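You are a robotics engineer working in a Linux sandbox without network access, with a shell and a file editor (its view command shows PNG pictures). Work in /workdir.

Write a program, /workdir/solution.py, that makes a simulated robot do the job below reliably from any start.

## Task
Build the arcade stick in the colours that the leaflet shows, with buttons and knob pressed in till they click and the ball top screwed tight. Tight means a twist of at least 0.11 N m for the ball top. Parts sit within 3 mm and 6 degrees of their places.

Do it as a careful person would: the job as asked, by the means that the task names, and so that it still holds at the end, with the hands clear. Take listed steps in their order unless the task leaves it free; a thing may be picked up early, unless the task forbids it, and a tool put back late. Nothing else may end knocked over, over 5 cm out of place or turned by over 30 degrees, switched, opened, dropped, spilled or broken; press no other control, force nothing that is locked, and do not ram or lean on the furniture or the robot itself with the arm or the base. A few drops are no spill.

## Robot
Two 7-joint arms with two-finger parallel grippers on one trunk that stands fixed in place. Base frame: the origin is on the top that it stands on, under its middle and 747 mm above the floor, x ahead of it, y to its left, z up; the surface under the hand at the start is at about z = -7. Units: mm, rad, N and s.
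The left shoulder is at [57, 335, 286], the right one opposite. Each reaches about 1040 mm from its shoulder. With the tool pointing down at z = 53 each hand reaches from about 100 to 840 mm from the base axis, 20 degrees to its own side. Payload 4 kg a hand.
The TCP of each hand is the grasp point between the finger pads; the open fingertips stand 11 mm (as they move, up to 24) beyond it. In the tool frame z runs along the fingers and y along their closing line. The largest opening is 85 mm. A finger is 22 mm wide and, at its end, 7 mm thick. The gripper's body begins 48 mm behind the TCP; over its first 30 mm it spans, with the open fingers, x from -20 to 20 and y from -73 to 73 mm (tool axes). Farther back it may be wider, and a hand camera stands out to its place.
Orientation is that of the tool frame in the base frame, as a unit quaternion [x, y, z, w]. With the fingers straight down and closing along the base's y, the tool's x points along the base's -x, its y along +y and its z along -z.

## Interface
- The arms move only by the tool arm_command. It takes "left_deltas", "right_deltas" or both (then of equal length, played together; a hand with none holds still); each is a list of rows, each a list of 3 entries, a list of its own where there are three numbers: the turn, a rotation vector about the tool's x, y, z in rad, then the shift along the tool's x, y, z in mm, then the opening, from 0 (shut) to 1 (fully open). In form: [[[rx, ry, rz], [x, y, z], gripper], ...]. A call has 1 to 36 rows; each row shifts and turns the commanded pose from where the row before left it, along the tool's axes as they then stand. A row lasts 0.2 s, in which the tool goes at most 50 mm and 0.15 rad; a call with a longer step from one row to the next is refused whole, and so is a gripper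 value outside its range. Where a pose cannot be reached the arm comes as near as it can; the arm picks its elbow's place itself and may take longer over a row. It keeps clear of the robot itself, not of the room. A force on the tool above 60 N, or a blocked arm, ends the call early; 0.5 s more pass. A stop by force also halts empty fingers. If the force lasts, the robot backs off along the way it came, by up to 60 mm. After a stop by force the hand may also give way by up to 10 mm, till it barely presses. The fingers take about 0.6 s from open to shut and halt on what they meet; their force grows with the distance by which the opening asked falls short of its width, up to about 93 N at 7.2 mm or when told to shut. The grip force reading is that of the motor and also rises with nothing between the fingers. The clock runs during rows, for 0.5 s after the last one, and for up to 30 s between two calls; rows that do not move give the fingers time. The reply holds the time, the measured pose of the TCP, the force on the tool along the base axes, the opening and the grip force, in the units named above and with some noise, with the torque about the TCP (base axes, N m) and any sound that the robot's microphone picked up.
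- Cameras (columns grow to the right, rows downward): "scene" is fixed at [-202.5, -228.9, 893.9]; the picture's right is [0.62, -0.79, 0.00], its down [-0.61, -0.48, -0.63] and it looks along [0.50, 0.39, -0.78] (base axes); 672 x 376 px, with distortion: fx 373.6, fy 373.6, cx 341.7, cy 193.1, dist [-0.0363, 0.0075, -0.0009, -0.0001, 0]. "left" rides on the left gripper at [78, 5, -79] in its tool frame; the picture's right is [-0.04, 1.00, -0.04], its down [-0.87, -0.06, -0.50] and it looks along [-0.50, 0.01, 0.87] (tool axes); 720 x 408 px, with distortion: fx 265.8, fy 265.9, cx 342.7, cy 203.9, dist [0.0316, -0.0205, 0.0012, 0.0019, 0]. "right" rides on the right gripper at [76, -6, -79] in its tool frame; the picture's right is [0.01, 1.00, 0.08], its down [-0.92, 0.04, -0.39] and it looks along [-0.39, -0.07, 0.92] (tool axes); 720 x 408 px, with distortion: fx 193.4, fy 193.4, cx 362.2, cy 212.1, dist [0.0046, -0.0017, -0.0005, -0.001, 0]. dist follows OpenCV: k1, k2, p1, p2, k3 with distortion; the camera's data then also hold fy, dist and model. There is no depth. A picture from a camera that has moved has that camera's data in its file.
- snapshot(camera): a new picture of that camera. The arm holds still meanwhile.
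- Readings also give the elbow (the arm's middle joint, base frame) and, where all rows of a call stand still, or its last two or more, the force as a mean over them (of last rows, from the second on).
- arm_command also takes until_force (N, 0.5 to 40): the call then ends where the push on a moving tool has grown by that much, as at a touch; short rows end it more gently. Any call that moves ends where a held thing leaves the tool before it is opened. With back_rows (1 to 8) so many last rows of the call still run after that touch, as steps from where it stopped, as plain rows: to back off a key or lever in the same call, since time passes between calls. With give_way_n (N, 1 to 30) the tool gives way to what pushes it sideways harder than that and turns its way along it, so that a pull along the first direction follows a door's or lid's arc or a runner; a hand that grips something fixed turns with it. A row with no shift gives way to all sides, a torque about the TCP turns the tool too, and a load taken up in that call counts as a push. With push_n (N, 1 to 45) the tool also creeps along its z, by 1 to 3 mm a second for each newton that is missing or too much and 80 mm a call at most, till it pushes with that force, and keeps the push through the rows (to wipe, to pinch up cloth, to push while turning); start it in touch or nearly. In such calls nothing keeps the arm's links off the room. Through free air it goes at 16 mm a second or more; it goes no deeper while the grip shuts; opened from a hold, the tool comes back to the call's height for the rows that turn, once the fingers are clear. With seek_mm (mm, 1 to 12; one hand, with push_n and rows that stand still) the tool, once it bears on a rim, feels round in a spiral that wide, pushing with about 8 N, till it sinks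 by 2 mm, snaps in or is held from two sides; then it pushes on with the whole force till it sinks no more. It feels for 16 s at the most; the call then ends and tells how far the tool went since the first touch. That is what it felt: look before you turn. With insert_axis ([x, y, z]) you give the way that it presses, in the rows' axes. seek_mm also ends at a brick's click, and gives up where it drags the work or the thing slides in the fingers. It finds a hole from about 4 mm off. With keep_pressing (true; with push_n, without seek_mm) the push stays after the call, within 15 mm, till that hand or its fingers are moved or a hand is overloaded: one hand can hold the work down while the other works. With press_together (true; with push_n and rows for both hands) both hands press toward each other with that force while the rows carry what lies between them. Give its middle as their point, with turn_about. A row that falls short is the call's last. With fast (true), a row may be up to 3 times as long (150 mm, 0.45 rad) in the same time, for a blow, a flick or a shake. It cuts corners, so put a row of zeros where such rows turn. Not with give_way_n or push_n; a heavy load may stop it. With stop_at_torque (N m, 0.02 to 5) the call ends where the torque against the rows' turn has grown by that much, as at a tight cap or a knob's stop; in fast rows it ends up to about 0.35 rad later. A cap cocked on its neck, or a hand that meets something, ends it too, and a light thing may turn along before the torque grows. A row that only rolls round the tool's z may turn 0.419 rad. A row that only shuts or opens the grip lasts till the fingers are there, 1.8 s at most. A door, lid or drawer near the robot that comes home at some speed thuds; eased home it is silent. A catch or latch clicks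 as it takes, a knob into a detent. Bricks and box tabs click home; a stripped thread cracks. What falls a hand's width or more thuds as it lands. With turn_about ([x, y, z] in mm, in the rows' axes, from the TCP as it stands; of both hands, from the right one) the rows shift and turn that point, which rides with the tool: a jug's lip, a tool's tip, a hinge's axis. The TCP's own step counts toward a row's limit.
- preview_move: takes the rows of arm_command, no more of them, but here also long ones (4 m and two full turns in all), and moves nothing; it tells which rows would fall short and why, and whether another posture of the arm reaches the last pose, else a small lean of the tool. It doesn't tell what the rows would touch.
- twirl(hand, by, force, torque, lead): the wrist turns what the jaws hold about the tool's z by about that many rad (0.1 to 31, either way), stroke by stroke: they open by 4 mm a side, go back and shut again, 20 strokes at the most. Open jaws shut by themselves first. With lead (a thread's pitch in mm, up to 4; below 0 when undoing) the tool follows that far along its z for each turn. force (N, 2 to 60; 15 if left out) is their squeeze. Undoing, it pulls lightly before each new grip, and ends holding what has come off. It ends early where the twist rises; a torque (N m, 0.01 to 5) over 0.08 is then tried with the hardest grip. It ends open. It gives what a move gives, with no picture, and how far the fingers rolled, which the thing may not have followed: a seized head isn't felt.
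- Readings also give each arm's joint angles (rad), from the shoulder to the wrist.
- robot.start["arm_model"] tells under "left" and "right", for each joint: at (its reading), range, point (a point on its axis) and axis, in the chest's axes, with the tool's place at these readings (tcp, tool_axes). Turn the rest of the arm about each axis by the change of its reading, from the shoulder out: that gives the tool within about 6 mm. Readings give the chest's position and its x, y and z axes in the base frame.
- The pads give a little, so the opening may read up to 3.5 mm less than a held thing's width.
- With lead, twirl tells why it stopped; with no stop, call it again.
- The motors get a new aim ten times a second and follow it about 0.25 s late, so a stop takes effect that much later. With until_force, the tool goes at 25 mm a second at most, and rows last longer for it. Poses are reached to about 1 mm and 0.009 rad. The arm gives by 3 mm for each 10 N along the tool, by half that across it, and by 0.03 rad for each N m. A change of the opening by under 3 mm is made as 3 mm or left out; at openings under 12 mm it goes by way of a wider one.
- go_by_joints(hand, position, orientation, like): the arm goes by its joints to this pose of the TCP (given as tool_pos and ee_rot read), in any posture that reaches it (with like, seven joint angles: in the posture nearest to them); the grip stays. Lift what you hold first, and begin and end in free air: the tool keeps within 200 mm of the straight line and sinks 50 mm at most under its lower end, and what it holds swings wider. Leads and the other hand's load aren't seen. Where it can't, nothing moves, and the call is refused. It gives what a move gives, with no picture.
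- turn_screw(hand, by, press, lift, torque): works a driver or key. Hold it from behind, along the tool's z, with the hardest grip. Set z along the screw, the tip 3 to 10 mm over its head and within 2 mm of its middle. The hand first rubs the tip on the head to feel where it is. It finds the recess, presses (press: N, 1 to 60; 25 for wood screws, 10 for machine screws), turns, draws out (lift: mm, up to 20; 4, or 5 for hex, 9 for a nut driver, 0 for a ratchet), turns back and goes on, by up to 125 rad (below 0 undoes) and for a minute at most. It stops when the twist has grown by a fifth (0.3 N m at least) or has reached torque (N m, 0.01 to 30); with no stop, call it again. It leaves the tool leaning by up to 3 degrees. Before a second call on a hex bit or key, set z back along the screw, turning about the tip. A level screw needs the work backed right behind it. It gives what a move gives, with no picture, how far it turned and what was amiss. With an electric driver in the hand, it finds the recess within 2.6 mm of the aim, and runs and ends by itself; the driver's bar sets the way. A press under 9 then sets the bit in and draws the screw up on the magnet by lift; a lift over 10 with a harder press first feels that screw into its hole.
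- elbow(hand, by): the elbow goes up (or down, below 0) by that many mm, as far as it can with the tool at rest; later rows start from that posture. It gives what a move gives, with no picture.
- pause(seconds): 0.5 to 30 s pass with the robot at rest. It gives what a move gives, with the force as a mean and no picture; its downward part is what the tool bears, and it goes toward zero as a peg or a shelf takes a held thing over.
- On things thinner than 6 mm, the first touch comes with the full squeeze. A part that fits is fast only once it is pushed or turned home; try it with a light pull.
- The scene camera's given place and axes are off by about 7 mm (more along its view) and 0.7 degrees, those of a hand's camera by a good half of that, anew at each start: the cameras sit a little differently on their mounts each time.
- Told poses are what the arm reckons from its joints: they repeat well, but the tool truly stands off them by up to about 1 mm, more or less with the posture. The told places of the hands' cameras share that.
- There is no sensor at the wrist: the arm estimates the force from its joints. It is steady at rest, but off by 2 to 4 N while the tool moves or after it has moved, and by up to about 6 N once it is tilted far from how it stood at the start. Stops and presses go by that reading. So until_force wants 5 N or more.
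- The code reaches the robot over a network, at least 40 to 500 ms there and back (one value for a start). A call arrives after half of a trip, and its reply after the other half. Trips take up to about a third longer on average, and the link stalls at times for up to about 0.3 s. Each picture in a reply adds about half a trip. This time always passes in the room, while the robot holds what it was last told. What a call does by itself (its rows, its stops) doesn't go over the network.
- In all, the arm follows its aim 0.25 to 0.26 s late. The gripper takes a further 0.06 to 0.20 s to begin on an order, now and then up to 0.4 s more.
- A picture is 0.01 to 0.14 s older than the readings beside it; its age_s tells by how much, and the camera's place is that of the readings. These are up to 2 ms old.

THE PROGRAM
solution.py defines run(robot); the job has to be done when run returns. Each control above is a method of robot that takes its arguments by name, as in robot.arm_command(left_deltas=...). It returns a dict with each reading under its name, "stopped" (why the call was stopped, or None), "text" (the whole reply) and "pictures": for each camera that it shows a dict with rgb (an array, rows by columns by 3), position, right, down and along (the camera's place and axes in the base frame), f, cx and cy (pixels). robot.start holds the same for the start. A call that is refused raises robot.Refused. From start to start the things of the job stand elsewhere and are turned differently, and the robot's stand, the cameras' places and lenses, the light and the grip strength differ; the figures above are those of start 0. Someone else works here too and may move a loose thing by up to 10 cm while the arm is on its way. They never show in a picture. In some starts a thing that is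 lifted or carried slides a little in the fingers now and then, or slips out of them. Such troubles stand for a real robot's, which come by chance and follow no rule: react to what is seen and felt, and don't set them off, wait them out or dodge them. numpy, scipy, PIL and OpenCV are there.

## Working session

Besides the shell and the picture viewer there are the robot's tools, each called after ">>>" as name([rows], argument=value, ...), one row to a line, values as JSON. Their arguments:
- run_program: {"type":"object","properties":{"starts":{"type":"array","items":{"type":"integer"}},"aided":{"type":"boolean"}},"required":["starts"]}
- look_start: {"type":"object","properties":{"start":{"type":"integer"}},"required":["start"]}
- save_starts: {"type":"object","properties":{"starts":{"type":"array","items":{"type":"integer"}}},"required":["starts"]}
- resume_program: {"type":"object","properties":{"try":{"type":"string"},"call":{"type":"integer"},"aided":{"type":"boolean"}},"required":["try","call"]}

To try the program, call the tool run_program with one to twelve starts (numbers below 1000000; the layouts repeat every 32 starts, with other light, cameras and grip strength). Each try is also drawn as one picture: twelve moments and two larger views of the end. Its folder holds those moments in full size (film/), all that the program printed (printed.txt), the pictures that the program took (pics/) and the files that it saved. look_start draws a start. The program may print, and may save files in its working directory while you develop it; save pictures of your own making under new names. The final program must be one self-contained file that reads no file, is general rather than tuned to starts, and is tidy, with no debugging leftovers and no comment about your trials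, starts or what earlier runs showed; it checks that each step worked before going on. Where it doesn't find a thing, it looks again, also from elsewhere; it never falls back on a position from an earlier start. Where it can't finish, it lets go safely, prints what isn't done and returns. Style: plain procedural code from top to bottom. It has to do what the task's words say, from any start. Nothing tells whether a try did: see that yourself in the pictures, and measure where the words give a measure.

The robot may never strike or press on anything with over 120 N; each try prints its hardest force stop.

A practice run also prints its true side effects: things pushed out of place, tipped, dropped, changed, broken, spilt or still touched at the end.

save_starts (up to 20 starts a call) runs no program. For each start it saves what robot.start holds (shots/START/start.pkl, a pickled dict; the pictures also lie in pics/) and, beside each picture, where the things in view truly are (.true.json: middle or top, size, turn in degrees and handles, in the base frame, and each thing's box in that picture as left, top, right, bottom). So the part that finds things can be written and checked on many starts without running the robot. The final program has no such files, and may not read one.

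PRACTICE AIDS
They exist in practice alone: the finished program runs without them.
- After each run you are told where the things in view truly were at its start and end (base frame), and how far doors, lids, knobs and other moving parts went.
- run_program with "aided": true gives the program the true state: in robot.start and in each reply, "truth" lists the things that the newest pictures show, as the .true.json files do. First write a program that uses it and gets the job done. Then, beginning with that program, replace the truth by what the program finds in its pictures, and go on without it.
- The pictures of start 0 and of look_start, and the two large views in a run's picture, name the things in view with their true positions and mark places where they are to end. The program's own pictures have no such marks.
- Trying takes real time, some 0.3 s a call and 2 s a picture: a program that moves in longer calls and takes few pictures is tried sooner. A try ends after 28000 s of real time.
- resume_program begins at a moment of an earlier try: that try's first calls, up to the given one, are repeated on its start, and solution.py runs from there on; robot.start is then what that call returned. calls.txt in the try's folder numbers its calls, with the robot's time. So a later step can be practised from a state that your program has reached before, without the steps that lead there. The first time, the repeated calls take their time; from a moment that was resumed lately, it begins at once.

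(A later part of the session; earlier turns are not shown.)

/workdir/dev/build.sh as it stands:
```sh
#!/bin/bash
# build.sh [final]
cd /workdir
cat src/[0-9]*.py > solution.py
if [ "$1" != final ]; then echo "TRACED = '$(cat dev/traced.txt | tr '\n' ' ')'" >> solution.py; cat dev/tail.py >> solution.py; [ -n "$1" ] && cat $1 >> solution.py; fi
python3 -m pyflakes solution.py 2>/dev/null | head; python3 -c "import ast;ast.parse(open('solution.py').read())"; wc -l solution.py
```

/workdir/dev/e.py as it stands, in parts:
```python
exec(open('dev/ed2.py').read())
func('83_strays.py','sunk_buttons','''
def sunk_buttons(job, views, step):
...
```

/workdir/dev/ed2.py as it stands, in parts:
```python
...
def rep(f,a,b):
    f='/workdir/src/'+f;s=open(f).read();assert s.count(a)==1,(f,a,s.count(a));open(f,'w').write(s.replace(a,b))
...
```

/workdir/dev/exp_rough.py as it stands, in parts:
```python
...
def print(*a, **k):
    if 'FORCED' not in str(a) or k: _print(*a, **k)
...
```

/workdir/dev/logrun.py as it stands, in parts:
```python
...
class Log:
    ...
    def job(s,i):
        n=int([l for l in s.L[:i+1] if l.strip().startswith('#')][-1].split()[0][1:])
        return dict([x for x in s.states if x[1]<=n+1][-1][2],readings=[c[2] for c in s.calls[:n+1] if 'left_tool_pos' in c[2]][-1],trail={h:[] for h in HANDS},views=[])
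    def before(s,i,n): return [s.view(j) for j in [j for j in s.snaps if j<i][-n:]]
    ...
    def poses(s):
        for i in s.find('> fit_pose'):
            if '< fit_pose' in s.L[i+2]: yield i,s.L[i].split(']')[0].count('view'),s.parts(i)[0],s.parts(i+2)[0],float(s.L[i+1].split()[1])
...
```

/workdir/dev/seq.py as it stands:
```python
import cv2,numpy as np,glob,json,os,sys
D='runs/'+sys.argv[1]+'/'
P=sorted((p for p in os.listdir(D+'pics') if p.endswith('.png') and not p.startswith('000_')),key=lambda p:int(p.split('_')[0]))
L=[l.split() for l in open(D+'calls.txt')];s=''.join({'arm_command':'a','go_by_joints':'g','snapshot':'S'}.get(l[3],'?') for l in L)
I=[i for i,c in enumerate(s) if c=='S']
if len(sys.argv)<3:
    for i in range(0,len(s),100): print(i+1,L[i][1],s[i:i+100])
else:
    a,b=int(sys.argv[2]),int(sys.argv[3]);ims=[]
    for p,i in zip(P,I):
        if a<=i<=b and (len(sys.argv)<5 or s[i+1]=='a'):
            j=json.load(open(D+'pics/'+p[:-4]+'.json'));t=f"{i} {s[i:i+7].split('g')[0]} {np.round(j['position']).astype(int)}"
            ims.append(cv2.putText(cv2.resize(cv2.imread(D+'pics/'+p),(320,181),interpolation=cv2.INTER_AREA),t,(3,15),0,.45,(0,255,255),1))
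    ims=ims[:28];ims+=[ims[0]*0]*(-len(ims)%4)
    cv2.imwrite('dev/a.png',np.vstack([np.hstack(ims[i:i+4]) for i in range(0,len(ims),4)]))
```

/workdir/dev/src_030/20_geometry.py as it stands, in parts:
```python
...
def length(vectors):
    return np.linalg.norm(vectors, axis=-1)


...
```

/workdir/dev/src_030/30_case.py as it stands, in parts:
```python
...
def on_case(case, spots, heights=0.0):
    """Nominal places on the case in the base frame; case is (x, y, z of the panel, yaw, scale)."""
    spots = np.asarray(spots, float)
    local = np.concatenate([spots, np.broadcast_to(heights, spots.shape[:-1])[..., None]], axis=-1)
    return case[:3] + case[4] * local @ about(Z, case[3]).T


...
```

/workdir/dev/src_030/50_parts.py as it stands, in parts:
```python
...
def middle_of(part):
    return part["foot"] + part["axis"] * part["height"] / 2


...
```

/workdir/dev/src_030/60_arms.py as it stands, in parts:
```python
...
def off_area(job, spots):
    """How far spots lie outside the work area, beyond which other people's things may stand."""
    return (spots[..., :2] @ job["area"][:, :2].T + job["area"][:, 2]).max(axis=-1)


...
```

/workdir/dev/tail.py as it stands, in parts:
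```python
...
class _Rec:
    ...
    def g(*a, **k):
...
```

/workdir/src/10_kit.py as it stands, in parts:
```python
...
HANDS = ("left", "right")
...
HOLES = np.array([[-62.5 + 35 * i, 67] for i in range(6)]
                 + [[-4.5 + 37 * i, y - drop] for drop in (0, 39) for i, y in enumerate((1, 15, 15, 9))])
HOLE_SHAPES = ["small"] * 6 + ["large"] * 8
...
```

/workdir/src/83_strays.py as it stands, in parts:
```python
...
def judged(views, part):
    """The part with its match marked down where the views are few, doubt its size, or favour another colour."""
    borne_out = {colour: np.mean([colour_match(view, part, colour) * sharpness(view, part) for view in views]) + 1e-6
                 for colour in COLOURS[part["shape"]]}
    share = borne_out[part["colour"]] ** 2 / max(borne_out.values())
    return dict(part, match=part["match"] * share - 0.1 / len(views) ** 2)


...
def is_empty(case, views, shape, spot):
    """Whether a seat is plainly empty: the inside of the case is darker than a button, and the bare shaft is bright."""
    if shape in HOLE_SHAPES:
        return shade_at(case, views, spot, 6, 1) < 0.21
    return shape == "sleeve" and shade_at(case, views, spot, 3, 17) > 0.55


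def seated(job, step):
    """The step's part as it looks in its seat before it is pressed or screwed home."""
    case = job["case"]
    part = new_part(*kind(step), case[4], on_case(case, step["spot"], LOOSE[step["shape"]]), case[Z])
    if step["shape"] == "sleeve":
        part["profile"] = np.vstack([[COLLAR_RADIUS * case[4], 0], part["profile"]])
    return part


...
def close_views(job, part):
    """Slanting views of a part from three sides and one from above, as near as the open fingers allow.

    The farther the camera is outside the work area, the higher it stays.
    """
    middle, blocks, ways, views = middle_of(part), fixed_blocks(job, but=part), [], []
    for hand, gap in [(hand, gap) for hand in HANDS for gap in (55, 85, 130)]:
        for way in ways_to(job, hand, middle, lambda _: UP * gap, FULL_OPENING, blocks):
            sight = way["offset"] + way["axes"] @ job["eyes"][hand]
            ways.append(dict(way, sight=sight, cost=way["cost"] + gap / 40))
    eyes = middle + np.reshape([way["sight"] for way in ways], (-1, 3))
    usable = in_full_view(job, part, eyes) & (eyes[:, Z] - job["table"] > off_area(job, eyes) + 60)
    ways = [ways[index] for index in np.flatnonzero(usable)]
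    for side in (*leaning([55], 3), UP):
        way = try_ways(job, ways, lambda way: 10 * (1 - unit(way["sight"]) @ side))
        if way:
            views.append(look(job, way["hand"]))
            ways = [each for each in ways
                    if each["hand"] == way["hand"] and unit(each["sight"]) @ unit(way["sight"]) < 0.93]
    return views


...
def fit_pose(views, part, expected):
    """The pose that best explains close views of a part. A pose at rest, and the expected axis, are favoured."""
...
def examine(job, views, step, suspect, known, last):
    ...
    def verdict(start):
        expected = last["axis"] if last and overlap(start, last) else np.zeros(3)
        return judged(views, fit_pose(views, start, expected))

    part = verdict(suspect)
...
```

View /workdir/runs/032_start377/film.png

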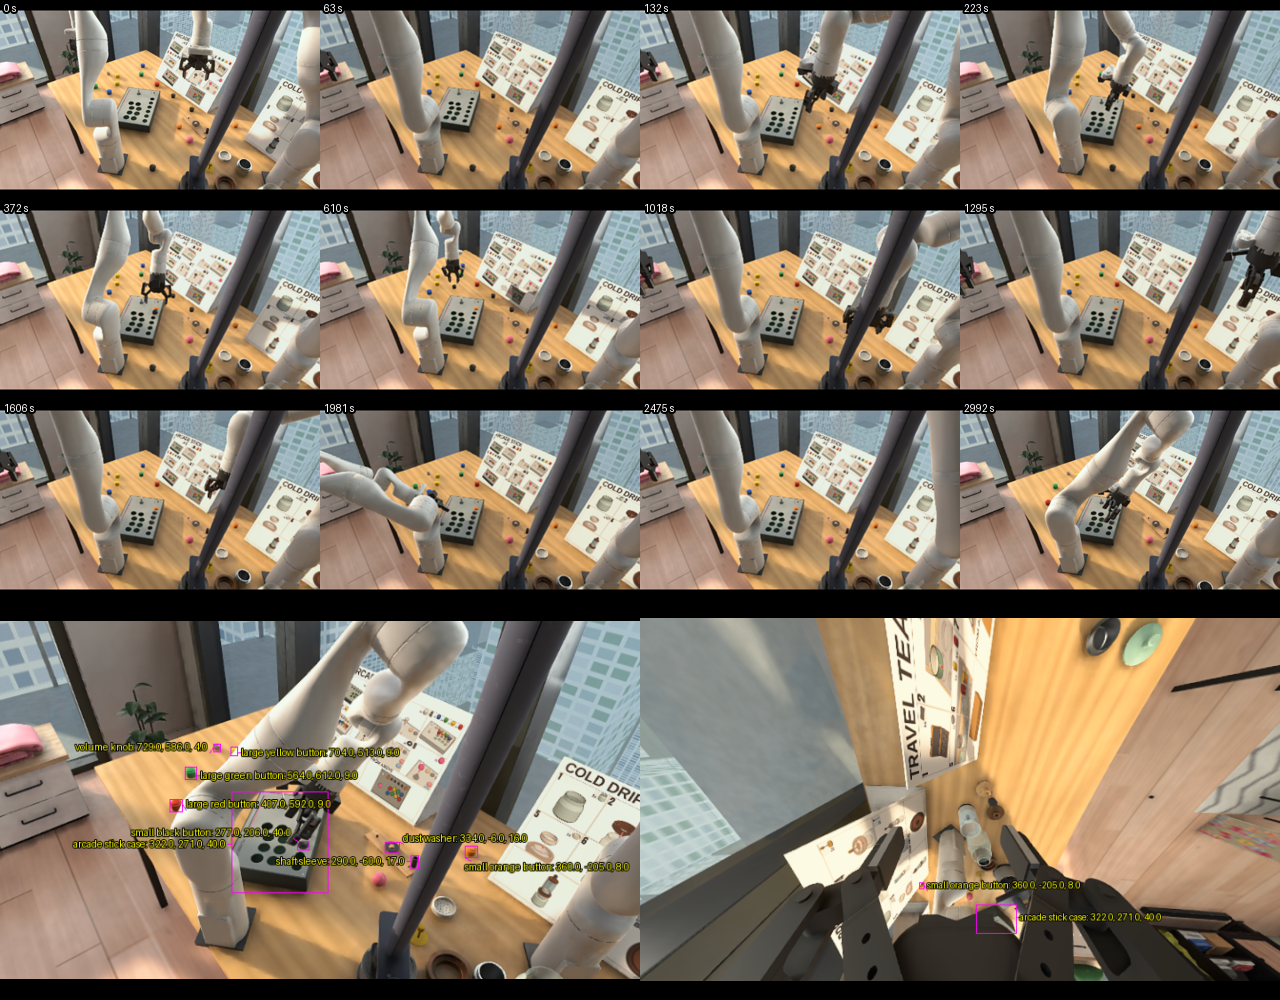

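```bash
cd /workdir; cat > dev/t2.py <<'E'
exec(open('dev/ed2.py').read())
rep('83_strays.py','''def seated(job, step):''','''def is_mere_hole(case, views, part):
    """Whether what passes for a lesser part is nothing but an empty hole for a large button."""
    return part["shape"] != "large" and any(
        length(on_case(case, hole) - middle_of(part)) < 10 and is_empty(case, views, "large", hole)
        for hole, shape in zip(HOLES, HOLE_SHAPES) if shape == "large")


def seated(job, step):''')
rep('83_strays.py','''        return judged(views, fit_pose(views, start, expected))
''','''        fit = fit_pose(views, start, expected)
        return dict(fit, match=0.0) if is_mere_hole(job["case"], views, fit) else judged(views, fit)
''')
rep('83_strays.py','''    The farther the camera is outside the work area, the higher it stays.''','''    The farther the fingers and the camera are outside the work area, the higher they stay.''')
rep('83_strays.py','''    for hand, gap in [(hand, gap) for hand in HANDS for gap in (55, 85, 130)]:''','''    gaps = [gap for gap in (55, 85) if gap > off_area(job, middle) + 30] + [130]
    for hand, gap in [(hand, gap) for hand in HANDS for gap in gaps]:''')
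E
python3 dev/t2.py; dev/build.sh; awk 'length>120' src/*.py
cat > dev/t1.py <<'E'
exec(open('dev/load.py').read()); exec(open('dev/logrun.py').read())
for d in sorted(glob.glob('runs/03[12]_start*')+glob.glob('runs/02[0-69]_start*')):
    try: g=Log(d[5:]);P=list(g.poses())
    except Exception as e: continue
    for i,n,s,f,m in P:
        if m<0.3 or f['shape']=='large': continue
        case=g.job(i)['case']
        if length(on_case(case,HOLES[6:])-middle_of(f)).min()<10:
            print(d,i,f['colour'],f['shape'],m,is_mere_hole(case,g.before(i,n),f))
E
timeout 500 python3 dev/t1.py
```

```text
1932 solution.py
runs/020_start42 1812 black washer 0.32 False
runs/020_start42 1889 black washer 0.36 False
runs/020_start42 1966 black washer 0.3 False
runs/020_start42 1982 black washer 0.33 False
runs/020_start42 2036 black washer 0.34 False
runs/020_start42 2165 black washer 0.33 False
runs/020_start42 2181 black washer 0.43 False
runs/020_start42 2244 black washer 0.3 False
runs/020_start42 2306 black washer 0.31 False
runs/020_start42 2321 black washer 0.35 False
runs/020_start42 2355 black washer 0.36 False
runs/020_start42 2432 black washer 0.37 False
runs/032_start377 462 black small 0.62 True
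runs/032_start377 817 black small 0.39 True
runs/032_start377 1059 black small 0.41 True
runs/032_start377 1128 black small 0.5 True
runs/032_start377 1264 black small 0.43 True
runs/032_start377 1389 black small 0.32 True
```

```bash
cd /workdir; rm -rf dev/src_033; cp -r src dev/src_033; dev/build.sh final; cp solution.py dev/final_033.py; awk 'length>120' solution.py
```

```text
1867 solution.py
```

>>> run_program(starts=[384,385,386,387,388,389,390,391,392,393,394,395])

```text
start 384: the program ran to its end; ended at 1123 s after 432 calls; force stops 0; side effects: none; picture: runs/033_start384/film.png
truly, at the start (base frame, mm): arcade stick case middle [345.0, 179.0, 38.0], turned -92.0 degrees; shaft sleeve middle [460.0, 348.0, 7.0], turned 178.0 degrees; dust washer middle [422.0, -87.0, 14.0], turned 97.0 degrees; large red button middle [326.0, 455.0, 7.0], turned -59.0 degrees; large yellow button middle [247.0, 486.0, 7.0], turned -147.0 degrees; large green button middle [91.0, 475.0, 7.0], turned -17.0 degrees; large blue button middle [469.0, 414.0, 7.0], turned 171.0 degrees; large blue button middle [566.0, 557.0, 7.0], turned 108.0 degrees; large green button middle [486.0, 573.0, 7.0], turned 93.0 degrees; large yellow button middle [184.0, 390.0, 7.0], turned -71.0 degrees; large red button middle [141.0, 279.0, 7.0], turned -173.0 degrees; small orange button middle [252.0, -75.0, 5.0], turned -45.0 degrees; small black button middle [191.0, 211.0, 5.0], turned -130.0 degrees; small black button middle [95.0, 36.0, 5.0], turned -67.0 degrees; small black button middle [187.0, 131.0, 5.0], turned 173.0 degrees; small black button middle [176.0, -203.0, 5.0], turned -54.0 degrees
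truly, at the end (base frame, mm): arcade stick case middle [342.0, 176.0, 38.0], turned -94.0 degrees; shaft sleeve middle [330.0, 269.0, 57.0], turned 61.0 degrees; dust washer middle [330.0, 269.0, 44.0], turned 10.0 degrees; large red button middle [345.0, 180.0, 37.0], turned -101.0 degrees; large yellow button middle [356.0, 142.0, 37.0], turned 109.0 degrees; large green button middle [317.0, 145.0, 37.0], turned 149.0 degrees; large blue button middle [346.0, 69.0, 37.0], turned -135.0 degrees; large blue button middle [306.0, 183.0, 37.0], turned 40.0 degrees; large green button middle [354.0, 105.0, 37.0], turned 143.0 degrees; large yellow button middle [315.0, 108.0, 37.0], turned 175.0 degrees; large red button middle [307.0, 71.0, 37.0], turned -96.0 degrees; small orange button middle [414.0, 234.0, 38.0], turned -151.0 degrees; small black button middle [408.0, 129.0, 38.0], turned -37.0 degrees; small black button middle [406.0, 94.0, 38.0], turned 8.0 degrees; small black button middle [410.0, 164.0, 38.0], turned 36.0 degrees; small black button middle [412.0, 199.0, 38.0], turned -159.0 degrees
The stick is built.

start 385: the program ran to its end; ended at 1125 s after 467 calls; force stops 0; side effects: none; picture: runs/033_start385/film.png
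truly, at the start (base frame, mm): arcade stick case middle [332.0, -158.0, 44.0], turned 74.0 degrees; shaft sleeve middle [393.0, -453.0, 12.0], turned -115.0 degrees; dust washer middle [322.0, -429.0, 19.0], turned 90.0 degrees; large red button middle [385.0, 91.0, 12.0], turned -12.0 degrees; large yellow button middle [150.0, 185.0, 12.0], turned -144.0 degrees; large green button middle [532.0, 139.0, 12.0], turned -24.0 degrees; large blue button middle [447.0, 174.0, 12.0], turned 45.0 degrees; large blue button middle [35.0, -111.0, 12.0], turned 143.0 degrees; large green button middle [145.0, 110.0, 12.0], turned -174.0 degrees; large yellow button middle [160.0, -69.0, 12.0], turned 156.0 degrees; large red button middle [279.0, 52.0, 12.0], turned -59.0 degrees; small orange button middle [139.0, -502.0, 10.0], turned -84.0 degrees; small black button middle [104.0, -133.0, 10.0], turned 163.0 degrees; small black button middle [-44.0, -387.0, 10.0], turned 9.0 degrees; small black button middle [8.0, -221.0, 10.0], turned 82.0 degrees; small black button middle [233.0, -460.0, 10.0], turned 79.0 degrees
truly, at the end (base frame, mm): arcade stick case middle [331.0, -160.0, 44.0], turned 74.0 degrees; shaft sleeve middle [323.0, -257.0, 64.0], turned -84.0 degrees; dust washer middle [323.0, -257.0, 50.0], turned -165.0 degrees; large red button middle [328.0, -164.0, 43.0], turned 79.0 degrees; large yellow button middle [373.0, -97.0, 43.0], turned 180.0 degrees; large green button middle [334.0, -86.0, 43.0], turned -37.0 degrees; large blue button middle [351.0, -51.0, 43.0], turned -14.0 degrees; large blue button middle [367.0, -174.0, 43.0], turned 40.0 degrees; large green button middle [363.0, -134.0, 43.0], turned -180.0 degrees; large yellow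 button middle [324.0, -123.0, 43.0], turned 109.0 degrees; large red button middle [390.0, -62.0, 43.0], turned 2.0 degrees; small orange button middle [295.0, -28.0, 44.0], turned 64.0 degrees; small black button middle [255.0, -168.0, 44.0], turned -107.0 degrees; small black button middle [285.0, -63.0, 44.0], turned -139.0 degrees; small black button middle [275.0, -98.0, 44.0], turned -122.0 degrees; small black button middle [265.0, -133.0, 44.0], turned -146.0 degrees
The stick is built.

start 386: the program ran to its end; ended at 1228 s after 556 calls; force stops 0; side effects: none; picture: runs/033_start386/film.png
truly, at the start (base frame, mm): arcade stick case middle [218.0, -21.0, 44.0], turned -175.0 degrees; shaft sleeve middle [201.0, -237.0, 14.0], turned -64.0 degrees; dust washer middle [357.0, -349.0, 20.0], turned 101.0 degrees; large red button middle [201.0, -325.0, 13.0], turned 37.0 degrees; large yellow button middle [432.0, 265.0, 13.0], turned -93.0 degrees; large green button middle [430.0, 59.0, 13.0], turned -6.0 degrees; large blue button middle [420.0, -23.0, 13.0], turned -30.0 degrees; large blue button middle [362.0, -184.0, 13.0], turned -44.0 degrees; large green button middle [447.0, -130.0, 13.0], turned -11.0 degrees; large yellow button middle [228.0, 286.0, 13.0], turned 36.0 degrees; large red button middle [194.0, 127.0, 13.0], turned -63.0 degrees; small orange button middle [202.0, -377.0, 12.0], turned 146.0 degrees; small black button middle [283.0, -368.0, 12.0], turned 1.0 degrees; small black button middle [340.0, 150.0, 12.0], turned -30.0 degrees; small black button middle [534.0, 200.0, 12.0], turned -77.0 degrees; small black button middle [316.0, 307.0, 12.0], turned -85.0 degrees
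truly, at the end (base frame, mm): arcade stick case middle [219.0, -22.0, 44.0], turned -176.0 degrees; shaft sleeve middle [307.0, 3.0, 62.0], turned -130.0 degrees; dust washer middle [307.0, 3.0, 49.0], turned 16.0 degrees; large red button middle [223.0, -23.0, 42.0], turned -88.0 degrees; large yellow button middle [188.0, -40.0, 42.0], turned 127.0 degrees; large green button middle [152.0, -42.0, 42.0], turned 80.0 degrees; large blue button middle [115.0, -39.0, 42.0], turned 10.0 degrees; large blue button middle [220.0, 15.0, 42.0], turned -108.0 degrees; large green button middle [185.0, -1.0, 42.0], turned -15.0 degrees; large yellow button middle [149.0, -4.0, 42.0], turned -1.0 degrees; large red button middle [112.0, -1.0, 42.0], turned -98.0 degrees; small orange button middle [113.0, -96.0, 44.0], turned 111.0 degrees; small black button middle [216.0, -88.0, 44.0], turned -108.0 degrees; small black button middle [250.0, -86.0, 44.0], turned -144.0 degrees; small black button middle [147.0, -93.0, 44.0], turned 142.0 degrees; small black button middle [182.0, -91.0, 44.0], turned -60.0 degrees
black sleeve: the part did not come up
The stick is built.

start 387: the program ran to its end; ended at 1173 s after 464 calls; force stops 0; side effects: none; picture: runs/033_start387/film.png
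truly, at the start (base frame, mm): arcade stick case middle [349.0, -34.0, 38.0], turned -100.0 degrees; shaft sleeve middle [299.0, -342.0, 8.0], turned 67.0 degrees; dust washer middle [384.0, -286.0, 14.0], turned -105.0 degrees; large yellow button middle [482.0, 424.0, 7.0], turned -58.0 degrees; large blue button middle [207.0, 62.0, 7.0], turned -126.0 degrees; large green button middle [278.0, 196.0, 7.0], turned 102.0 degrees; large red button middle [428.0, 220.0, 7.0], turned 111.0 degrees; large red button middle [466.0, 300.0, 7.0], turned 137.0 degrees; large green button middle [361.0, -412.0, 7.0], turned 91.0 degrees; large blue button middle [177.0, 313.0, 7.0], turned 99.0 degrees; large yellow button middle [304.0, -202.0, 7.0], turned -143.0 degrees; small orange button middle [77.0, 161.0, 6.0], turned -44.0 degrees; small black button middle [178.0, -83.0, 6.0], turned -82.0 degrees; small black button middle [496.0, 144.0, 6.0], turned 63.0 degrees; small black button middle [148.0, -336.0, 6.0], turned 103.0 degrees; small black button middle [180.0, -201.0, 6.0], turned 110.0 degrees
truly, at the end (base frame, mm): arcade stick case middle [350.0, -34.0, 38.0], turned -100.0 degrees; shaft sleeve middle [347.0, 58.0, 57.0], turned 47.0 degrees; dust washer middle [347.0, 58.0, 44.0], turned -110.0 degrees; large yellow button middle [304.0, -132.0, 37.0], turned 3.0 degrees; large blue button middle [360.0, -68.0, 37.0], turned 150.0 degrees; large green button middle [353.0, -104.0, 37.0], turned 133.0 degrees; large red button middle [342.0, -139.0, 37.0], turned 136.0 degrees; large red button middle [314.0, -24.0, 37.0], turned 71.0 degrees; large green button middle [322.0, -62.0, 37.0], turned 139.0 degrees; large blue button middle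 [316.0, -98.0, 37.0], turned 76.0 degrees; large yellow button middle [352.0, -30.0, 37.0], turned 79.0 degrees; small orange button middle [397.0, -154.0, 38.0], turned 87.0 degrees; small black button middle [414.0, -53.0, 38.0], turned 144.0 degrees; small black button middle [420.0, -19.0, 38.0], turned -69.0 degrees; small black button middle [402.0, -120.0, 38.0], turned -153.0 degrees; small black button middle [408.0, -87.0, 38.0], turned 74.0 degrees
The stick is built.

start 388: the program ran to its end; ended at 1223 s after 479 calls; force stops 0; side effects: none; picture: runs/033_start388/film.png
truly, at the start (base frame, mm): arcade stick case middle [327.0, -87.0, 46.0], turned -88.0 degrees; shaft sleeve middle [479.0, -149.0, 14.0], turned -71.0 degrees; dust washer middle [385.0, -343.0, 20.0], turned 98.0 degrees; large red button middle [111.0, 169.0, 13.0], turned -168.0 degrees; large yellow button middle [213.0, 155.0, 13.0], turned 34.0 degrees; large green button middle [246.0, 306.0, 13.0], turned 40.0 degrees; large blue button middle [175.0, 28.0, 13.0], turned 11.0 degrees; large blue button middle [305.0, 119.0, 13.0], turned 13.0 degrees; large green button middle [220.0, -309.0, 13.0], turned -68.0 degrees; large yellow button middle [387.0, 127.0, 13.0], turned -126.0 degrees; large red button middle [432.0, 150.0, 13.0], turned -148.0 degrees; small orange button middle [113.0, -48.0, 11.0], turned 55.0 degrees; small black button middle [527.0, -474.0, 11.0], turned -162.0 degrees; small black button middle [202.0, 103.0, 11.0], turned -119.0 degrees; small black button middle [144.0, -379.0, 11.0], turned 128.0 degrees; small black button middle [181.0, -232.0, 11.0], turned -167.0 degrees
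truly, at the end (base frame, mm): arcade stick case middle [327.0, -87.0, 46.0], turned -88.0 degrees; shaft sleeve middle [304.0, 7.0, 65.0], turned 31.0 degrees; dust washer middle [304.0, 7.0, 51.0], turned 81.0 degrees; large red button middle [301.0, -199.0, 44.0], turned -62.0 degrees; large yellow button middle [306.0, -161.0, 44.0], turned -43.0 degrees; large green button middle [304.0, -122.0, 44.0], turned -12.0 degrees; large blue button middle [342.0, -197.0, 44.0], turned 113.0 degrees; large blue button middle [288.0, -85.0, 44.0], turned 57.0 degrees; large green button middle [346.0, -159.0, 44.0], turned 21.0 degrees; large yellow button middle [345.0, -121.0, 44.0], turned -128.0 degrees; large red button middle [329.0, -83.0, 44.0], turned -92.0 degrees; small orange button middle [394.0, -20.0, 46.0], turned -26.0 degrees; small black button middle [399.0, -129.0, 46.0], turned 2.0 degrees; small black button middle [397.0, -93.0, 46.0], turned -147.0 degrees; small black button middle [400.0, -165.0, 46.0], turned 96.0 degrees; small black button middle [396.0, -56.0, 46.0], turned 71.0 degrees
The stick is built.

start 389: the program ran to its end; ended at 1272 s after 450 calls; force stops 1, the hardest at 60 N; side effects: none; picture: runs/033_start389/film.png
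truly, at the start (base frame, mm): arcade stick case middle [316.0, -66.0, 38.0], turned -90.0 degrees; shaft sleeve middle [134.0, -194.0, 8.0], turned 92.0 degrees; dust washer middle [372.0, -320.0, 14.0], turned 82.0 degrees; large red button middle [170.0, 80.0, 7.0], turned 52.0 degrees; large blue button middle [304.0, 165.0, 7.0], turned 30.0 degrees; large green button middle [215.0, 261.0, 7.0], turned -12.0 degrees; large yellow button middle [480.0, 111.0, 7.0], turned -141.0 degrees; large yellow button middle [104.0, 141.0, 7.0], turned 6.0 degrees; large green button middle [483.0, -24.0, 7.0], turned -113.0 degrees; large blue button middle [73.0, 228.0, 7.0], turned -22.0 degrees; large red button middle [321.0, 264.0, 7.0], turned 29.0 degrees; small orange button middle [264.0, -403.0, 6.0], turned 127.0 degrees; small black button middle [28.0, -253.0, 6.0], turned -92.0 degrees; small black button middle [127.0, -127.0, 6.0], turned -6.0 degrees; small black button middle [468.0, -98.0, 6.0], turned 121.0 degrees; small black button middle [292.0, -304.0, 6.0], turned -139.0 degrees
truly, at the end (base frame, mm): arcade stick case middle [315.0, -65.0, 38.0], turned -90.0 degrees; shaft sleeve middle [298.0, 25.0, 57.0], turned -14.0 degrees; dust washer middle [297.0, 25.0, 43.0], turned 65.0 degrees; large red button middle [286.0, -170.0, 37.0], turned 64.0 degrees; large blue button middle [330.0, -98.0, 37.0], turned -62.0 degrees; large green button middle [330.0, -134.0, 37.0], turned 46.0 degrees; large yellow button middle [278.0, -61.0, 37.0], turned 38.0 degrees; large yellow button middle [324.0, -170.0, 37.0], turned 21.0 degrees; large green button middle [292.0, -97.0, 37.0], turned 166.0 degrees; large blue button middle [292.0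, -134.0, 37.0], turned 24.0 degrees; large red button middle [317.0, -61.0, 37.0], turned -59.0 degrees; small orange button middle [381.0, -5.0, 38.0], turned 84.0 degrees; small black button middle [381.0, -142.0, 38.0], turned -94.0 degrees; small black button middle [381.0, -39.0, 38.0], turned -160.0 degrees; small black button middle [381.0, -108.0, 38.0], turned 166.0 degrees; small black button middle [381.0, -73.0, 38.0], turned -165.0 degrees
black small button for hole 2: the fingers did not close on the part
The stick is built.

start 390: the program ran to its end; ended at 1117 s after 494 calls; force stops 0; side effects: none; picture: runs/033_start390/film.png
truly, at the start (base frame, mm): arcade stick case middle [350.0, -118.0, 41.0], turned -88.0 degrees; shaft sleeve middle [176.0, -227.0, 10.0], turned 147.0 degrees; dust washer middle [411.0, -367.0, 16.0], turned 78.0 degrees; large red button middle [221.0, -290.0, 9.0], turned 163.0 degrees; large yellow button middle [200.0, 146.0, 9.0], turned 100.0 degrees; large green button middle [192.0, -460.0, 9.0], turned -151.0 degrees; large blue button middle [480.0, -58.0, 9.0], turned -161.0 degrees; large blue button middle [235.0, -396.0, 9.0], turned -70.0 degrees; large green button middle [493.0, -282.0, 9.0], turned 128.0 degrees; large yellow button middle [279.0, -529.0, 9.0], turned 92.0 degrees; large red button middle [300.0, 196.0, 9.0], turned -172.0 degrees; small orange button middle [162.0, -102.0, 8.0], turned 164.0 degrees; small black button middle [101.0, 194.0, 8.0], turned 164.0 degrees; small black button middle [455.0, 211.0, 8.0], turned -70.0 degrees; small black button middle [102.0, -194.0, 8.0], turned -15.0 degrees; small black button middle [468.0, -388.0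, 8.0], turned -140.0 degrees
truly, at the end (base frame, mm): arcade stick case middle [350.0, -118.0, 41.0], turned -88.0 degrees; shaft sleeve middle [329.0, -26.0, 60.0], turned 59.0 degrees; dust washer middle [329.0, -26.0, 46.0], turned 75.0 degrees; large red button middle [324.0, -227.0, 40.0], turned -174.0 degrees; large yellow button middle [367.0, -151.0, 40.0], turned -11.0 degrees; large green button middle [328.0, -152.0, 40.0], turned 27.0 degrees; large blue button middle [363.0, -226.0, 40.0], turned 125.0 degrees; large blue button middle [312.0, -115.0, 40.0], turned -8.0 degrees; large green button middle [368.0, -188.0, 40.0], turned -78.0 degrees; large yellow button middle [329.0, -190.0, 40.0], turned 126.0 degrees; large red button middle [352.0, -114.0, 40.0], turned 64.0 degrees; small orange button middle [417.0, -54.0, 41.0], turned 86.0 degrees; small black button middle [421.0, -195.0, 41.0], turned -33.0 degrees; small black button middle [418.0, -89.0, 41.0], turned -132.0 degrees; small black button middle [419.0, -124.0, 41.0], turned 177.0 degrees; small black button middle [420.0, -160.0, 41.0], turned -37.0 degrees
red large button for hole 7: the fingers did not close on the part
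The stick is built.

start 391: the program ran to its end; ended at 1333 s after 505 calls; force stops 0; side effects: none; picture: runs/033_start391/film.png
truly, at the start (base frame, mm): arcade stick case middle [377.0, -153.0, 38.0], turned -91.0 degrees; shaft sleeve middle [484.0, -335.0, 9.0], turned -87.0 degrees; dust washer middle [394.0, -417.0, 15.0], turned 115.0 degrees; large green button middle [347.0, 128.0, 9.0], turned -173.0 degrees; large red button middle [284.0, 21.0, 9.0], turned -130.0 degrees; large red button middle [428.0, 112.0, 9.0], turned 36.0 degrees; large blue button middle [154.0, 101.0, 9.0], turned -84.0 degrees; large yellow button middle [275.0, 163.0, 9.0], turned 124.0 degrees; small orange button middle [539.0, -297.0, 7.0], turned -155.0 degrees; small black button middle [519.0, -408.0, 7.0], turned -54.0 degrees; small black button middle [574.0, -543.0, 7.0], turned 121.0 degrees; small black button middle [238.0, -228.0, 7.0], turned -41.0 degrees; small black button middle [255.0, -590.0, 7.0], turned 154.0 degrees; small orange button middle [147.0, -274.0, 7.0], turned -100.0 degrees; volume knob middle [296.0, 268.0, 4.0], turned 161.0 degrees; ball top middle [279.0, -497.0, 11.0], turned 88.0 degrees
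truly, at the end (base frame, mm): arcade stick case middle [372.0, -153.0, 38.0], turned -95.0 degrees; shaft sleeve middle [362.0, -66.0, 56.0], turned -113.0 degrees; dust washer middle [363.0, -66.0, 44.0], turned 66.0 degrees; large yellow button middle [336.0, -251.0, 37.0], turned -109.0 degrees; large blue button middle [384.0, -185.0, 37.0], turned 131.0 degrees; large green button middle [381.0, -220.0, 37.0], turned -165.0 degrees; large red button middle [373.0, -254.0, 37.0], turned -120.0 degrees; large red button middle [338.0, -146.0, 37.0], turned -57.0 degrees; large green button middle [348.0, -182.0, 37.0], turned 45.0 degrees; large blue button middle [345.0, -217.0, 37.0], turned -28.0 degrees; large yellow button middle [374.0, -149.0, 37.0], turned 48.0 degrees; small orange button middle [440.0, -101.0, 38.0], turned -128.0 degrees; small black button middle [435.0, -166.0, 38.0], turned -106.0 degrees; small black button middle [432.0, -199.0, 38.0], turned 166.0 degrees; small black button middle [429.0, -231.0, 38.0], turned 45.0 degrees; small black button middle [438.0, -133.0, 38.0], turned 119.0 degrees
blue large button for hole 8: the right arm stopped on its way: stopped (right hand): the held thing left the tool; the commanded pose is now the measured one
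The stick is built.

start 392: the program ran to its end; ended at 1078 s after 452 calls; force stops 0; side effects: none; picture: runs/033_start392/film.png
truly, at the start (base frame, mm): arcade stick case middle [331.0, -47.0, 38.0], turned -89.0 degrees; shaft sleeve middle [468.0, -230.0, 9.0], turned 169.0 degrees; dust washer middle [383.0, -340.0, 15.0], turned 77.0 degrees; large red button middle [290.0, 191.0, 9.0], turned 136.0 degrees; large yellow button middle [456.0, 316.0, 9.0], turned 91.0 degrees; large green button middle [462.0, 224.0, 9.0], turned 122.0 degrees; large blue button middle [225.0, 230.0, 9.0], turned -159.0 degrees; large blue button middle [355.0, 295.0, 9.0], turned -157.0 degrees; large green button middle [465.0, -68.0, 9.0], turned 85.0 degrees; large yellow button middle [365.0, 167.0, 9.0], turned -147.0 degrees; large red button middle [448.0, 158.0, 9.0], turned 170.0 degrees; small orange button middle [197.0, -308.0, 7.0], turned -148.0 degrees; small black button middle [167.0, -5.0, 7.0], turned 14.0 degrees; small black button middle [189.0, -480.0, 7.0], turned 47.0 degrees; small black button middle [195.0, -182.0, 7.0], turned 80.0 degrees; small black button middle [294.0, -307.0, 7.0], turned 6.0 degrees
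truly, at the end (base frame, mm): arcade stick case middle [328.0, -50.0, 38.0], turned -89.0 degrees; shaft sleeve middle [310.0, 37.0, 56.0], turned 149.0 degrees; dust washer middle [310.0, 37.0, 44.0], turned 14.0 degrees; large red button middle [330.0, -46.0, 37.0], turned 74.0 degrees; large yellow button middle [307.0, -117.0, 37.0], turned -30.0 degrees; large green button middle [344.0, -116.0, 37.0], turned 167.0 degrees; large blue button middle [338.0, -151.0, 37.0], turned -146.0 degrees; large blue button middle [293.0, -47.0, 37.0], turned 128.0 degrees; large green button middle [306.0, -82.0, 37.0], turned 22.0 degrees; large yellow button middle [343.0, -81.0, 37.0], turned 135.0 degrees; large red button middle [301.0, -152.0, 37.0], turned -178.0 degrees; small orange button middle [393.0, -157.0, 38.0], turned -58.0 degrees; small black button middle [392.0, -57.0, 38.0], turned 11.0 degrees; small black button middle [393.0, -123.0, 38.0], turned 41.0 degrees; small black button middle [393.0, -90.0, 38.0], turned 153.0 degrees; small black button middle [392.0, -24.0, 38.0], turned -9.0 degrees
The stick is built.

start 393: the program ran to its end; ended at 1236 s after 582 calls; force stops 0; side effects: none; picture: runs/033_start393/film.png
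truly, at the start (base frame, mm): arcade stick case middle [320.0, -151.0, 45.0], turned -83.0 degrees; shaft sleeve middle [241.0, -456.0, 13.0], turned 16.0 degrees; dust washer middle [398.0, -406.0, 19.0], turned -93.0 degrees; large yellow button middle [129.0, -12.0, 12.0], turned -106.0 degrees; large blue button middle [487.0, -287.0, 12.0], turned 90.0 degrees; large green button middle [599.0, -383.0, 12.0], turned 36.0 degrees; large red button middle [188.0, -184.0, 12.0], turned 29.0 degrees; large red button middle [411.0, 208.0, 12.0], turned 41.0 degrees; large green button middle [280.0, 96.0, 12.0], turned 140.0 degrees; large blue button middle [113.0, -227.0, 12.0], turned -111.0 degrees; large yellow button middle [441.0, 42.0, 12.0], turned -167.0 degrees; small orange button middle [150.0, 41.0, 11.0], turned -8.0 degrees; small black button middle [505.0, -359.0, 11.0], turned -148.0 degrees; small black button middle [293.0, -482.0, 11.0], turned 164.0 degrees; small black button middle [378.0, 164.0, 11.0], turned -28.0 degrees; small orange button middle [270.0, 284.0, 11.0], turned 112.0 degrees
truly, at the end (base frame, mm): arcade stick case middle [320.0, -151.0, 45.0], turned -84.0 degrees; shaft sleeve middle [290.0, -58.0, 64.0], turned 42.0 degrees; dust washer middle [290.0, -59.0, 50.0], turned -145.0 degrees; large yellow button middle [302.0, -264.0, 43.0], turned -73.0 degrees; large blue button middle [340.0, -183.0, 43.0], turned 62.0 degrees; large green button middle [300.0, -187.0, 43.0], turned -140.0 degrees; large red button middle [281.0, -151.0, 43.0], turned 17.0 degrees; large red button middle [342.0, -259.0, 43.0], turned 63.0 degrees; large green button middle [344.0, -221.0, 43.0], turned 87.0 degrees; large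 blue button middle [304.0, -225.0, 43.0], turned 180.0 degrees; large yellow button middle [321.0, -146.0, 43.0], turned 80.0 degrees; small orange button middle [382.0, -79.0, 45.0], turned -136.0 degrees; small black button middle [391.0, -151.0, 45.0], turned 174.0 degrees; small black button middle [395.0, -187.0, 45.0], turned -29.0 degrees; small black button middle [399.0, -223.0, 45.0], turned 64.0 degrees; small black button middle [386.0, -115.0, 45.0], turned -34.0 degrees
green large button for hole 9: the fingers did not close on the part
The stick is built.

start 394: the program ran to its end; ended at 1347 s after 491 calls; force stops 0; side effects: none; picture: runs/033_start394/film.png
truly, at the start (base frame, mm): arcade stick case middle [278.0, -94.0, 37.0], turned 19.0 degrees; shaft sleeve middle [255.0, -259.0, 6.0], turned -124.0 degrees; dust washer middle [412.0, -312.0, 13.0], turned 97.0 degrees; large yellow button middle [204.0, 109.0, 6.0], turned -17.0 degrees; large blue button middle [296.0, 380.0, 6.0], turned 10.0 degrees; large green button middle [341.0, 275.0, 6.0], turned -142.0 degrees; large red button middle [333.0, 86.0, 6.0], turned -168.0 degrees; large red button middle [424.0, 288.0, 6.0], turned -138.0 degrees; large green button middle [360.0, 150.0, 6.0], turned -138.0 degrees; large blue button middle [118.0, 198.0, 6.0], turned -9.0 degrees; large yellow button middle [255.0, 274.0, 6.0], turned 126.0 degrees; small orange button middle [77.0, -180.0, 4.0], turned 131.0 degrees; small black button middle [496.0, -249.0, 4.0], turned -21.0 degrees; small black button middle [216.0, -328.0, 4.0], turned -142.0 degrees; small black button middle [488.0, -127.0, 4.0], turned -135.0 degrees; small black button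 middle [491.0, -195.0, 4.0], turned -4.0 degrees
truly, at the end (base frame, mm): arcade stick case middle [278.0, -94.0, 37.0], turned 19.0 degrees; shaft sleeve middle [197.0, -140.0, 56.0], turned -18.0 degrees; dust washer middle [197.0, -139.0, 43.0], turned -164.0 degrees; large yellow button middle [273.0, -93.0, 36.0], turned -21.0 degrees; large blue button middle [351.0, -94.0, 36.0], turned -107.0 degrees; large green button middle [316.0, -105.0, 36.0], turned 169.0 degrees; large red button middle [375.0, -51.0, 36.0], turned -100.0 degrees; large red button middle [286.0, -130.0, 36.0], turned -96.0 degrees; large green button middle [338.0, -57.0, 36.0], turned -7.0 degrees; large blue button middle [304.0, -69.0, 36.0], turned 77.0 degrees; large yellow button middle [387.0, -88.0, 36.0], turned 163.0 degrees; small orange button middle [198.0, -50.0, 37.0], turned 66.0 degrees; small black button middle [329.0, -5.0, 37.0], turned -170.0 degrees; small black button middle [231.0, -39.0, 37.0], turned -101.0 degrees; small black button middle [297.0, -17.0, 37.0], turned -109.0 degrees; small black button middle [264.0, -28.0, 37.0], turned 169.0 degrees
blue large button for hole 13: the right arm stopped on its way: stopped (right hand): the held thing left the tool; the commanded pose is now the measured one
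The stick is built.

start 395: the program ran to its end; ended at 1553 s after 681 calls; force stops 0; side effects: none; picture: runs/033_start395/film.png
truly, at the start (base frame, mm): arcade stick case middle [329.0, 257.0, 42.0], turned -90.0 degrees; shaft sleeve middle [303.0, 80.0, 12.0], turned -90.0 degrees; dust washer middle [359.0, -12.0, 18.0], turned -112.0 degrees; large red button middle [186.0, 502.0, 12.0], turned -154.0 degrees; large blue button middle [105.0, 620.0, 12.0], turned 104.0 degrees; large green button middle [320.0, 608.0, 12.0], turned 113.0 degrees; large yellow button middle [240.0, 571.0, 12.0], turned 96.0 degrees; large yellow button middle [467.0, -72.0, 12.0], turned -91.0 degrees; large green button middle [195.0, 305.0, 12.0], turned 52.0 degrees; large blue button middle [257.0, -69.0, 12.0], turned -149.0 degrees; large red button middle [200.0, 89.0, 12.0], turned -22.0 degrees; small orange button middle [240.0, 57.0, 10.0], turned -67.0 degrees; small black button middle [178.0, 212.0, 10.0], turned -141.0 degrees; small black button middle [455.0, 31.0, 10.0], turned -154.0 degrees; small black button middle [422.0, 500.0, 10.0], turned 111.0 degrees; small black button middle [442.0, 573.0, 10.0], turned 9.0 degrees
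truly, at the end (base frame, mm): arcade stick case middle [328.0, 256.0, 42.0], turned -90.0 degrees; shaft sleeve middle [311.0, 344.0, 60.0], turned -78.0 degrees; dust washer middle [311.0, 344.0, 47.0], turned -141.0 degrees; large red button middle [299.0, 154.0, 40.0], turned -26.0 degrees; large blue button middle [305.0, 189.0, 40.0], turned 16.0 degrees; large green button middle [305.0, 224.0, 40.0], turned -24.0 degrees; large yellow button middle [292.0, 260.0, 40.0], turned 20.0 degrees; large yellow button middle [336.0, 153.0, 40.0], turned 32.0 degrees; large green button middle [342.0, 189.0, 40.0], turned 124.0 degrees; large blue button middle [343.0, 224.0, 40.0], turned 82.0 degrees; large red button middle [329.0, 260.0, 40.0], turned -139.0 degrees; small orange button middle [392.0, 147.0, 42.0], turned -68.0 degrees; small black button middle [392.0, 181.0, 42.0], turned -40.0 degrees; small black button middle [393.0, 281.0, 42.0], turned -169.0 degrees; small black button middle [392.0, 214.0, 42.0], turned 52.0 degrees; small black button middle [393.0, 248.0, 42.0], turned -52.0 degrees
red large button for hole 14: the left arm stopped on its way: stopped (left hand): the held thing left the tool; the commanded pose is now the measured one
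The stick is built.
```

```bash
cd /workdir; python3 dev/verify.py 033 2>&1 | tail -15; grep -n -i -E "stop|force" runs/033_start389/calls.txt | head -5; head -5 runs/033_start389/calls.txt; ls runs/033_start389
```

```text
1 15.8 s go_by_joints
2 20.5 s go_by_joints
3 32.4 s go_by_joints
4 32.8 s snapshot
5 36.5 s go_by_joints
calls.txt
film
film.png
pics
printed.txt
solution.py
```

View /workdir/dev/a.png

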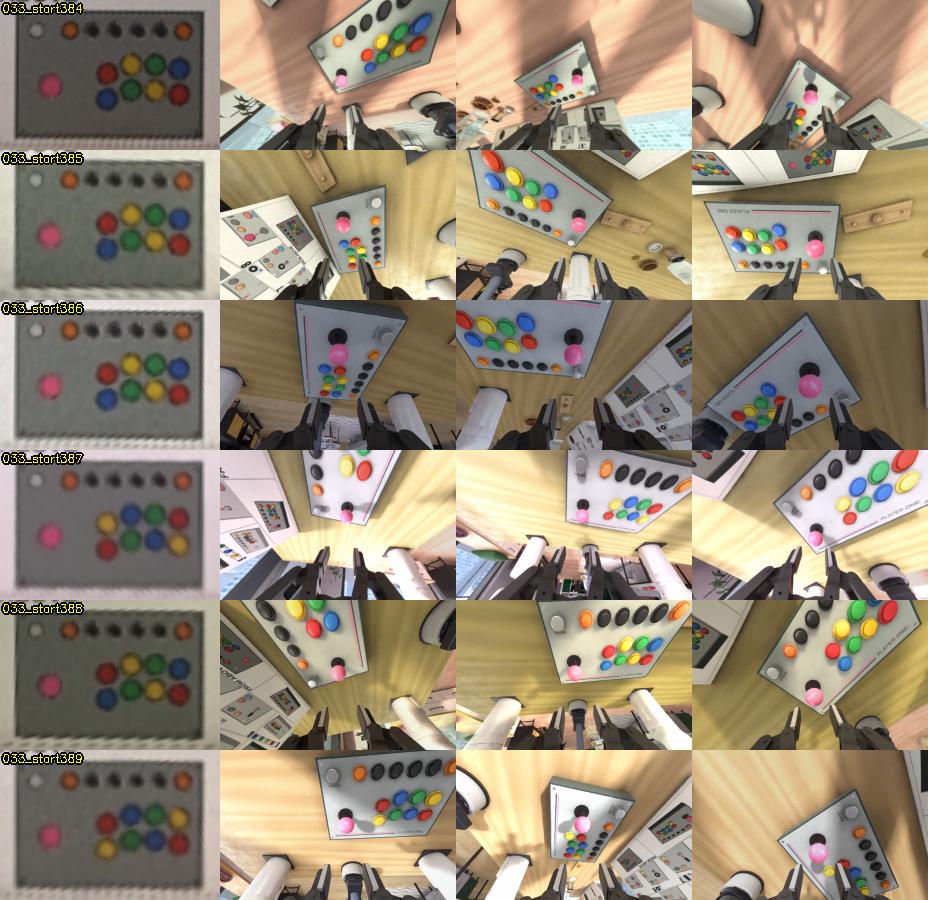

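View /workdir/dev/b.png

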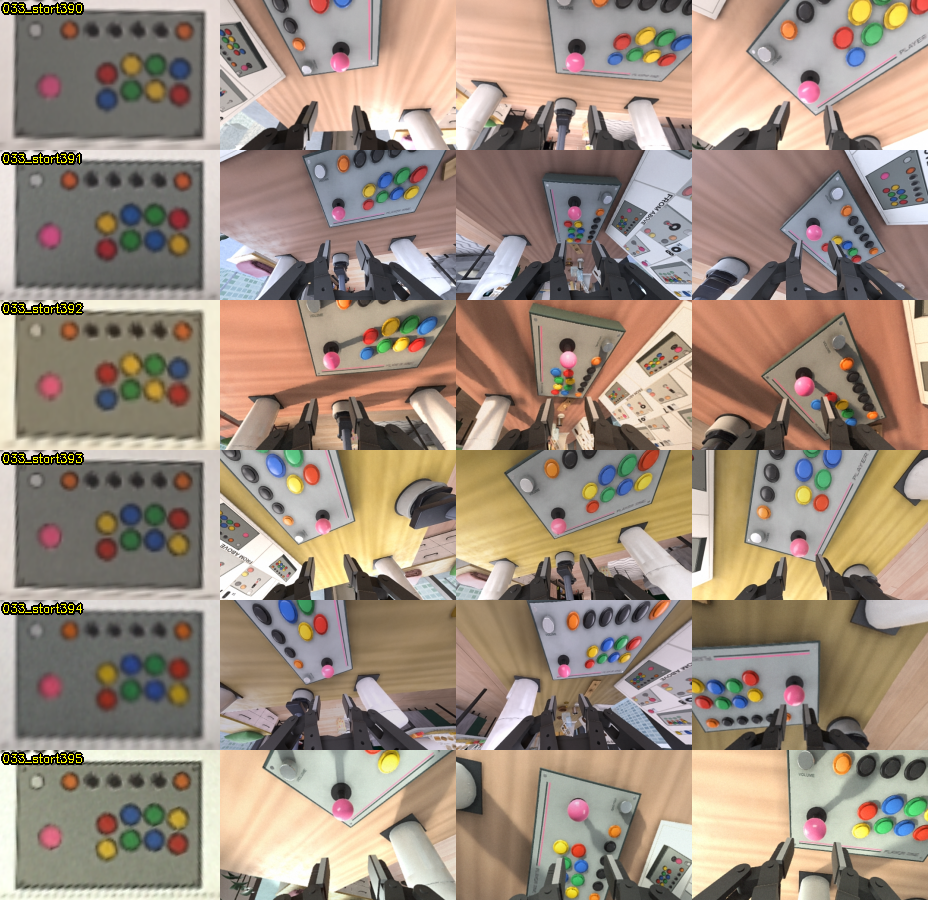

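```bash
cd /workdir; cmp solution.py dev/final_033.py && echo same; cat runs/033_start389/printed.txt; python3 dev/seq.py 033_start389 | cut -c1-3500
```

```text
same
black small button for hole 2: the fingers did not close on the part
The stick is built.
1 15.8 gggSgSgSgSggSgSgSgSgSgSgSgSggSgSgSgSgSaaaaggggSgSgSgSgSgSgSaaaagSgSaaaagSaaaagSaaaagSaaaaaagSgSgSgSg
101 309.7 SgSgSgSaaaagSaaaagSaaaagSaaaagSaaaagSaaaagSaaaagSaaaagSaaaaggSaaaaggSaaaagSaaaagggggSaaaagSaaaagSaaa
201 553.7 agSaaaagSaaaaagSaaaagSaaaagSaaaagSaaaagSaaaagSaaaagSaaaagSaaaagSaaaagSaaaagSaaaagSaaaagSaaaagSaaaagS
301 787.0 aaaagSaaaagSaaaagSaaaagSaaaagSaaaaggSaaaagSaaaagSaaaagSaaaaaggggSaaaagSaaaagSaaaagSgSgSaaaagSaaaagSa
401 1027.9 aagSgSggggSaaaagSaaaagSgSgSa???aaaaaaaaaaaaaaaaagg
```

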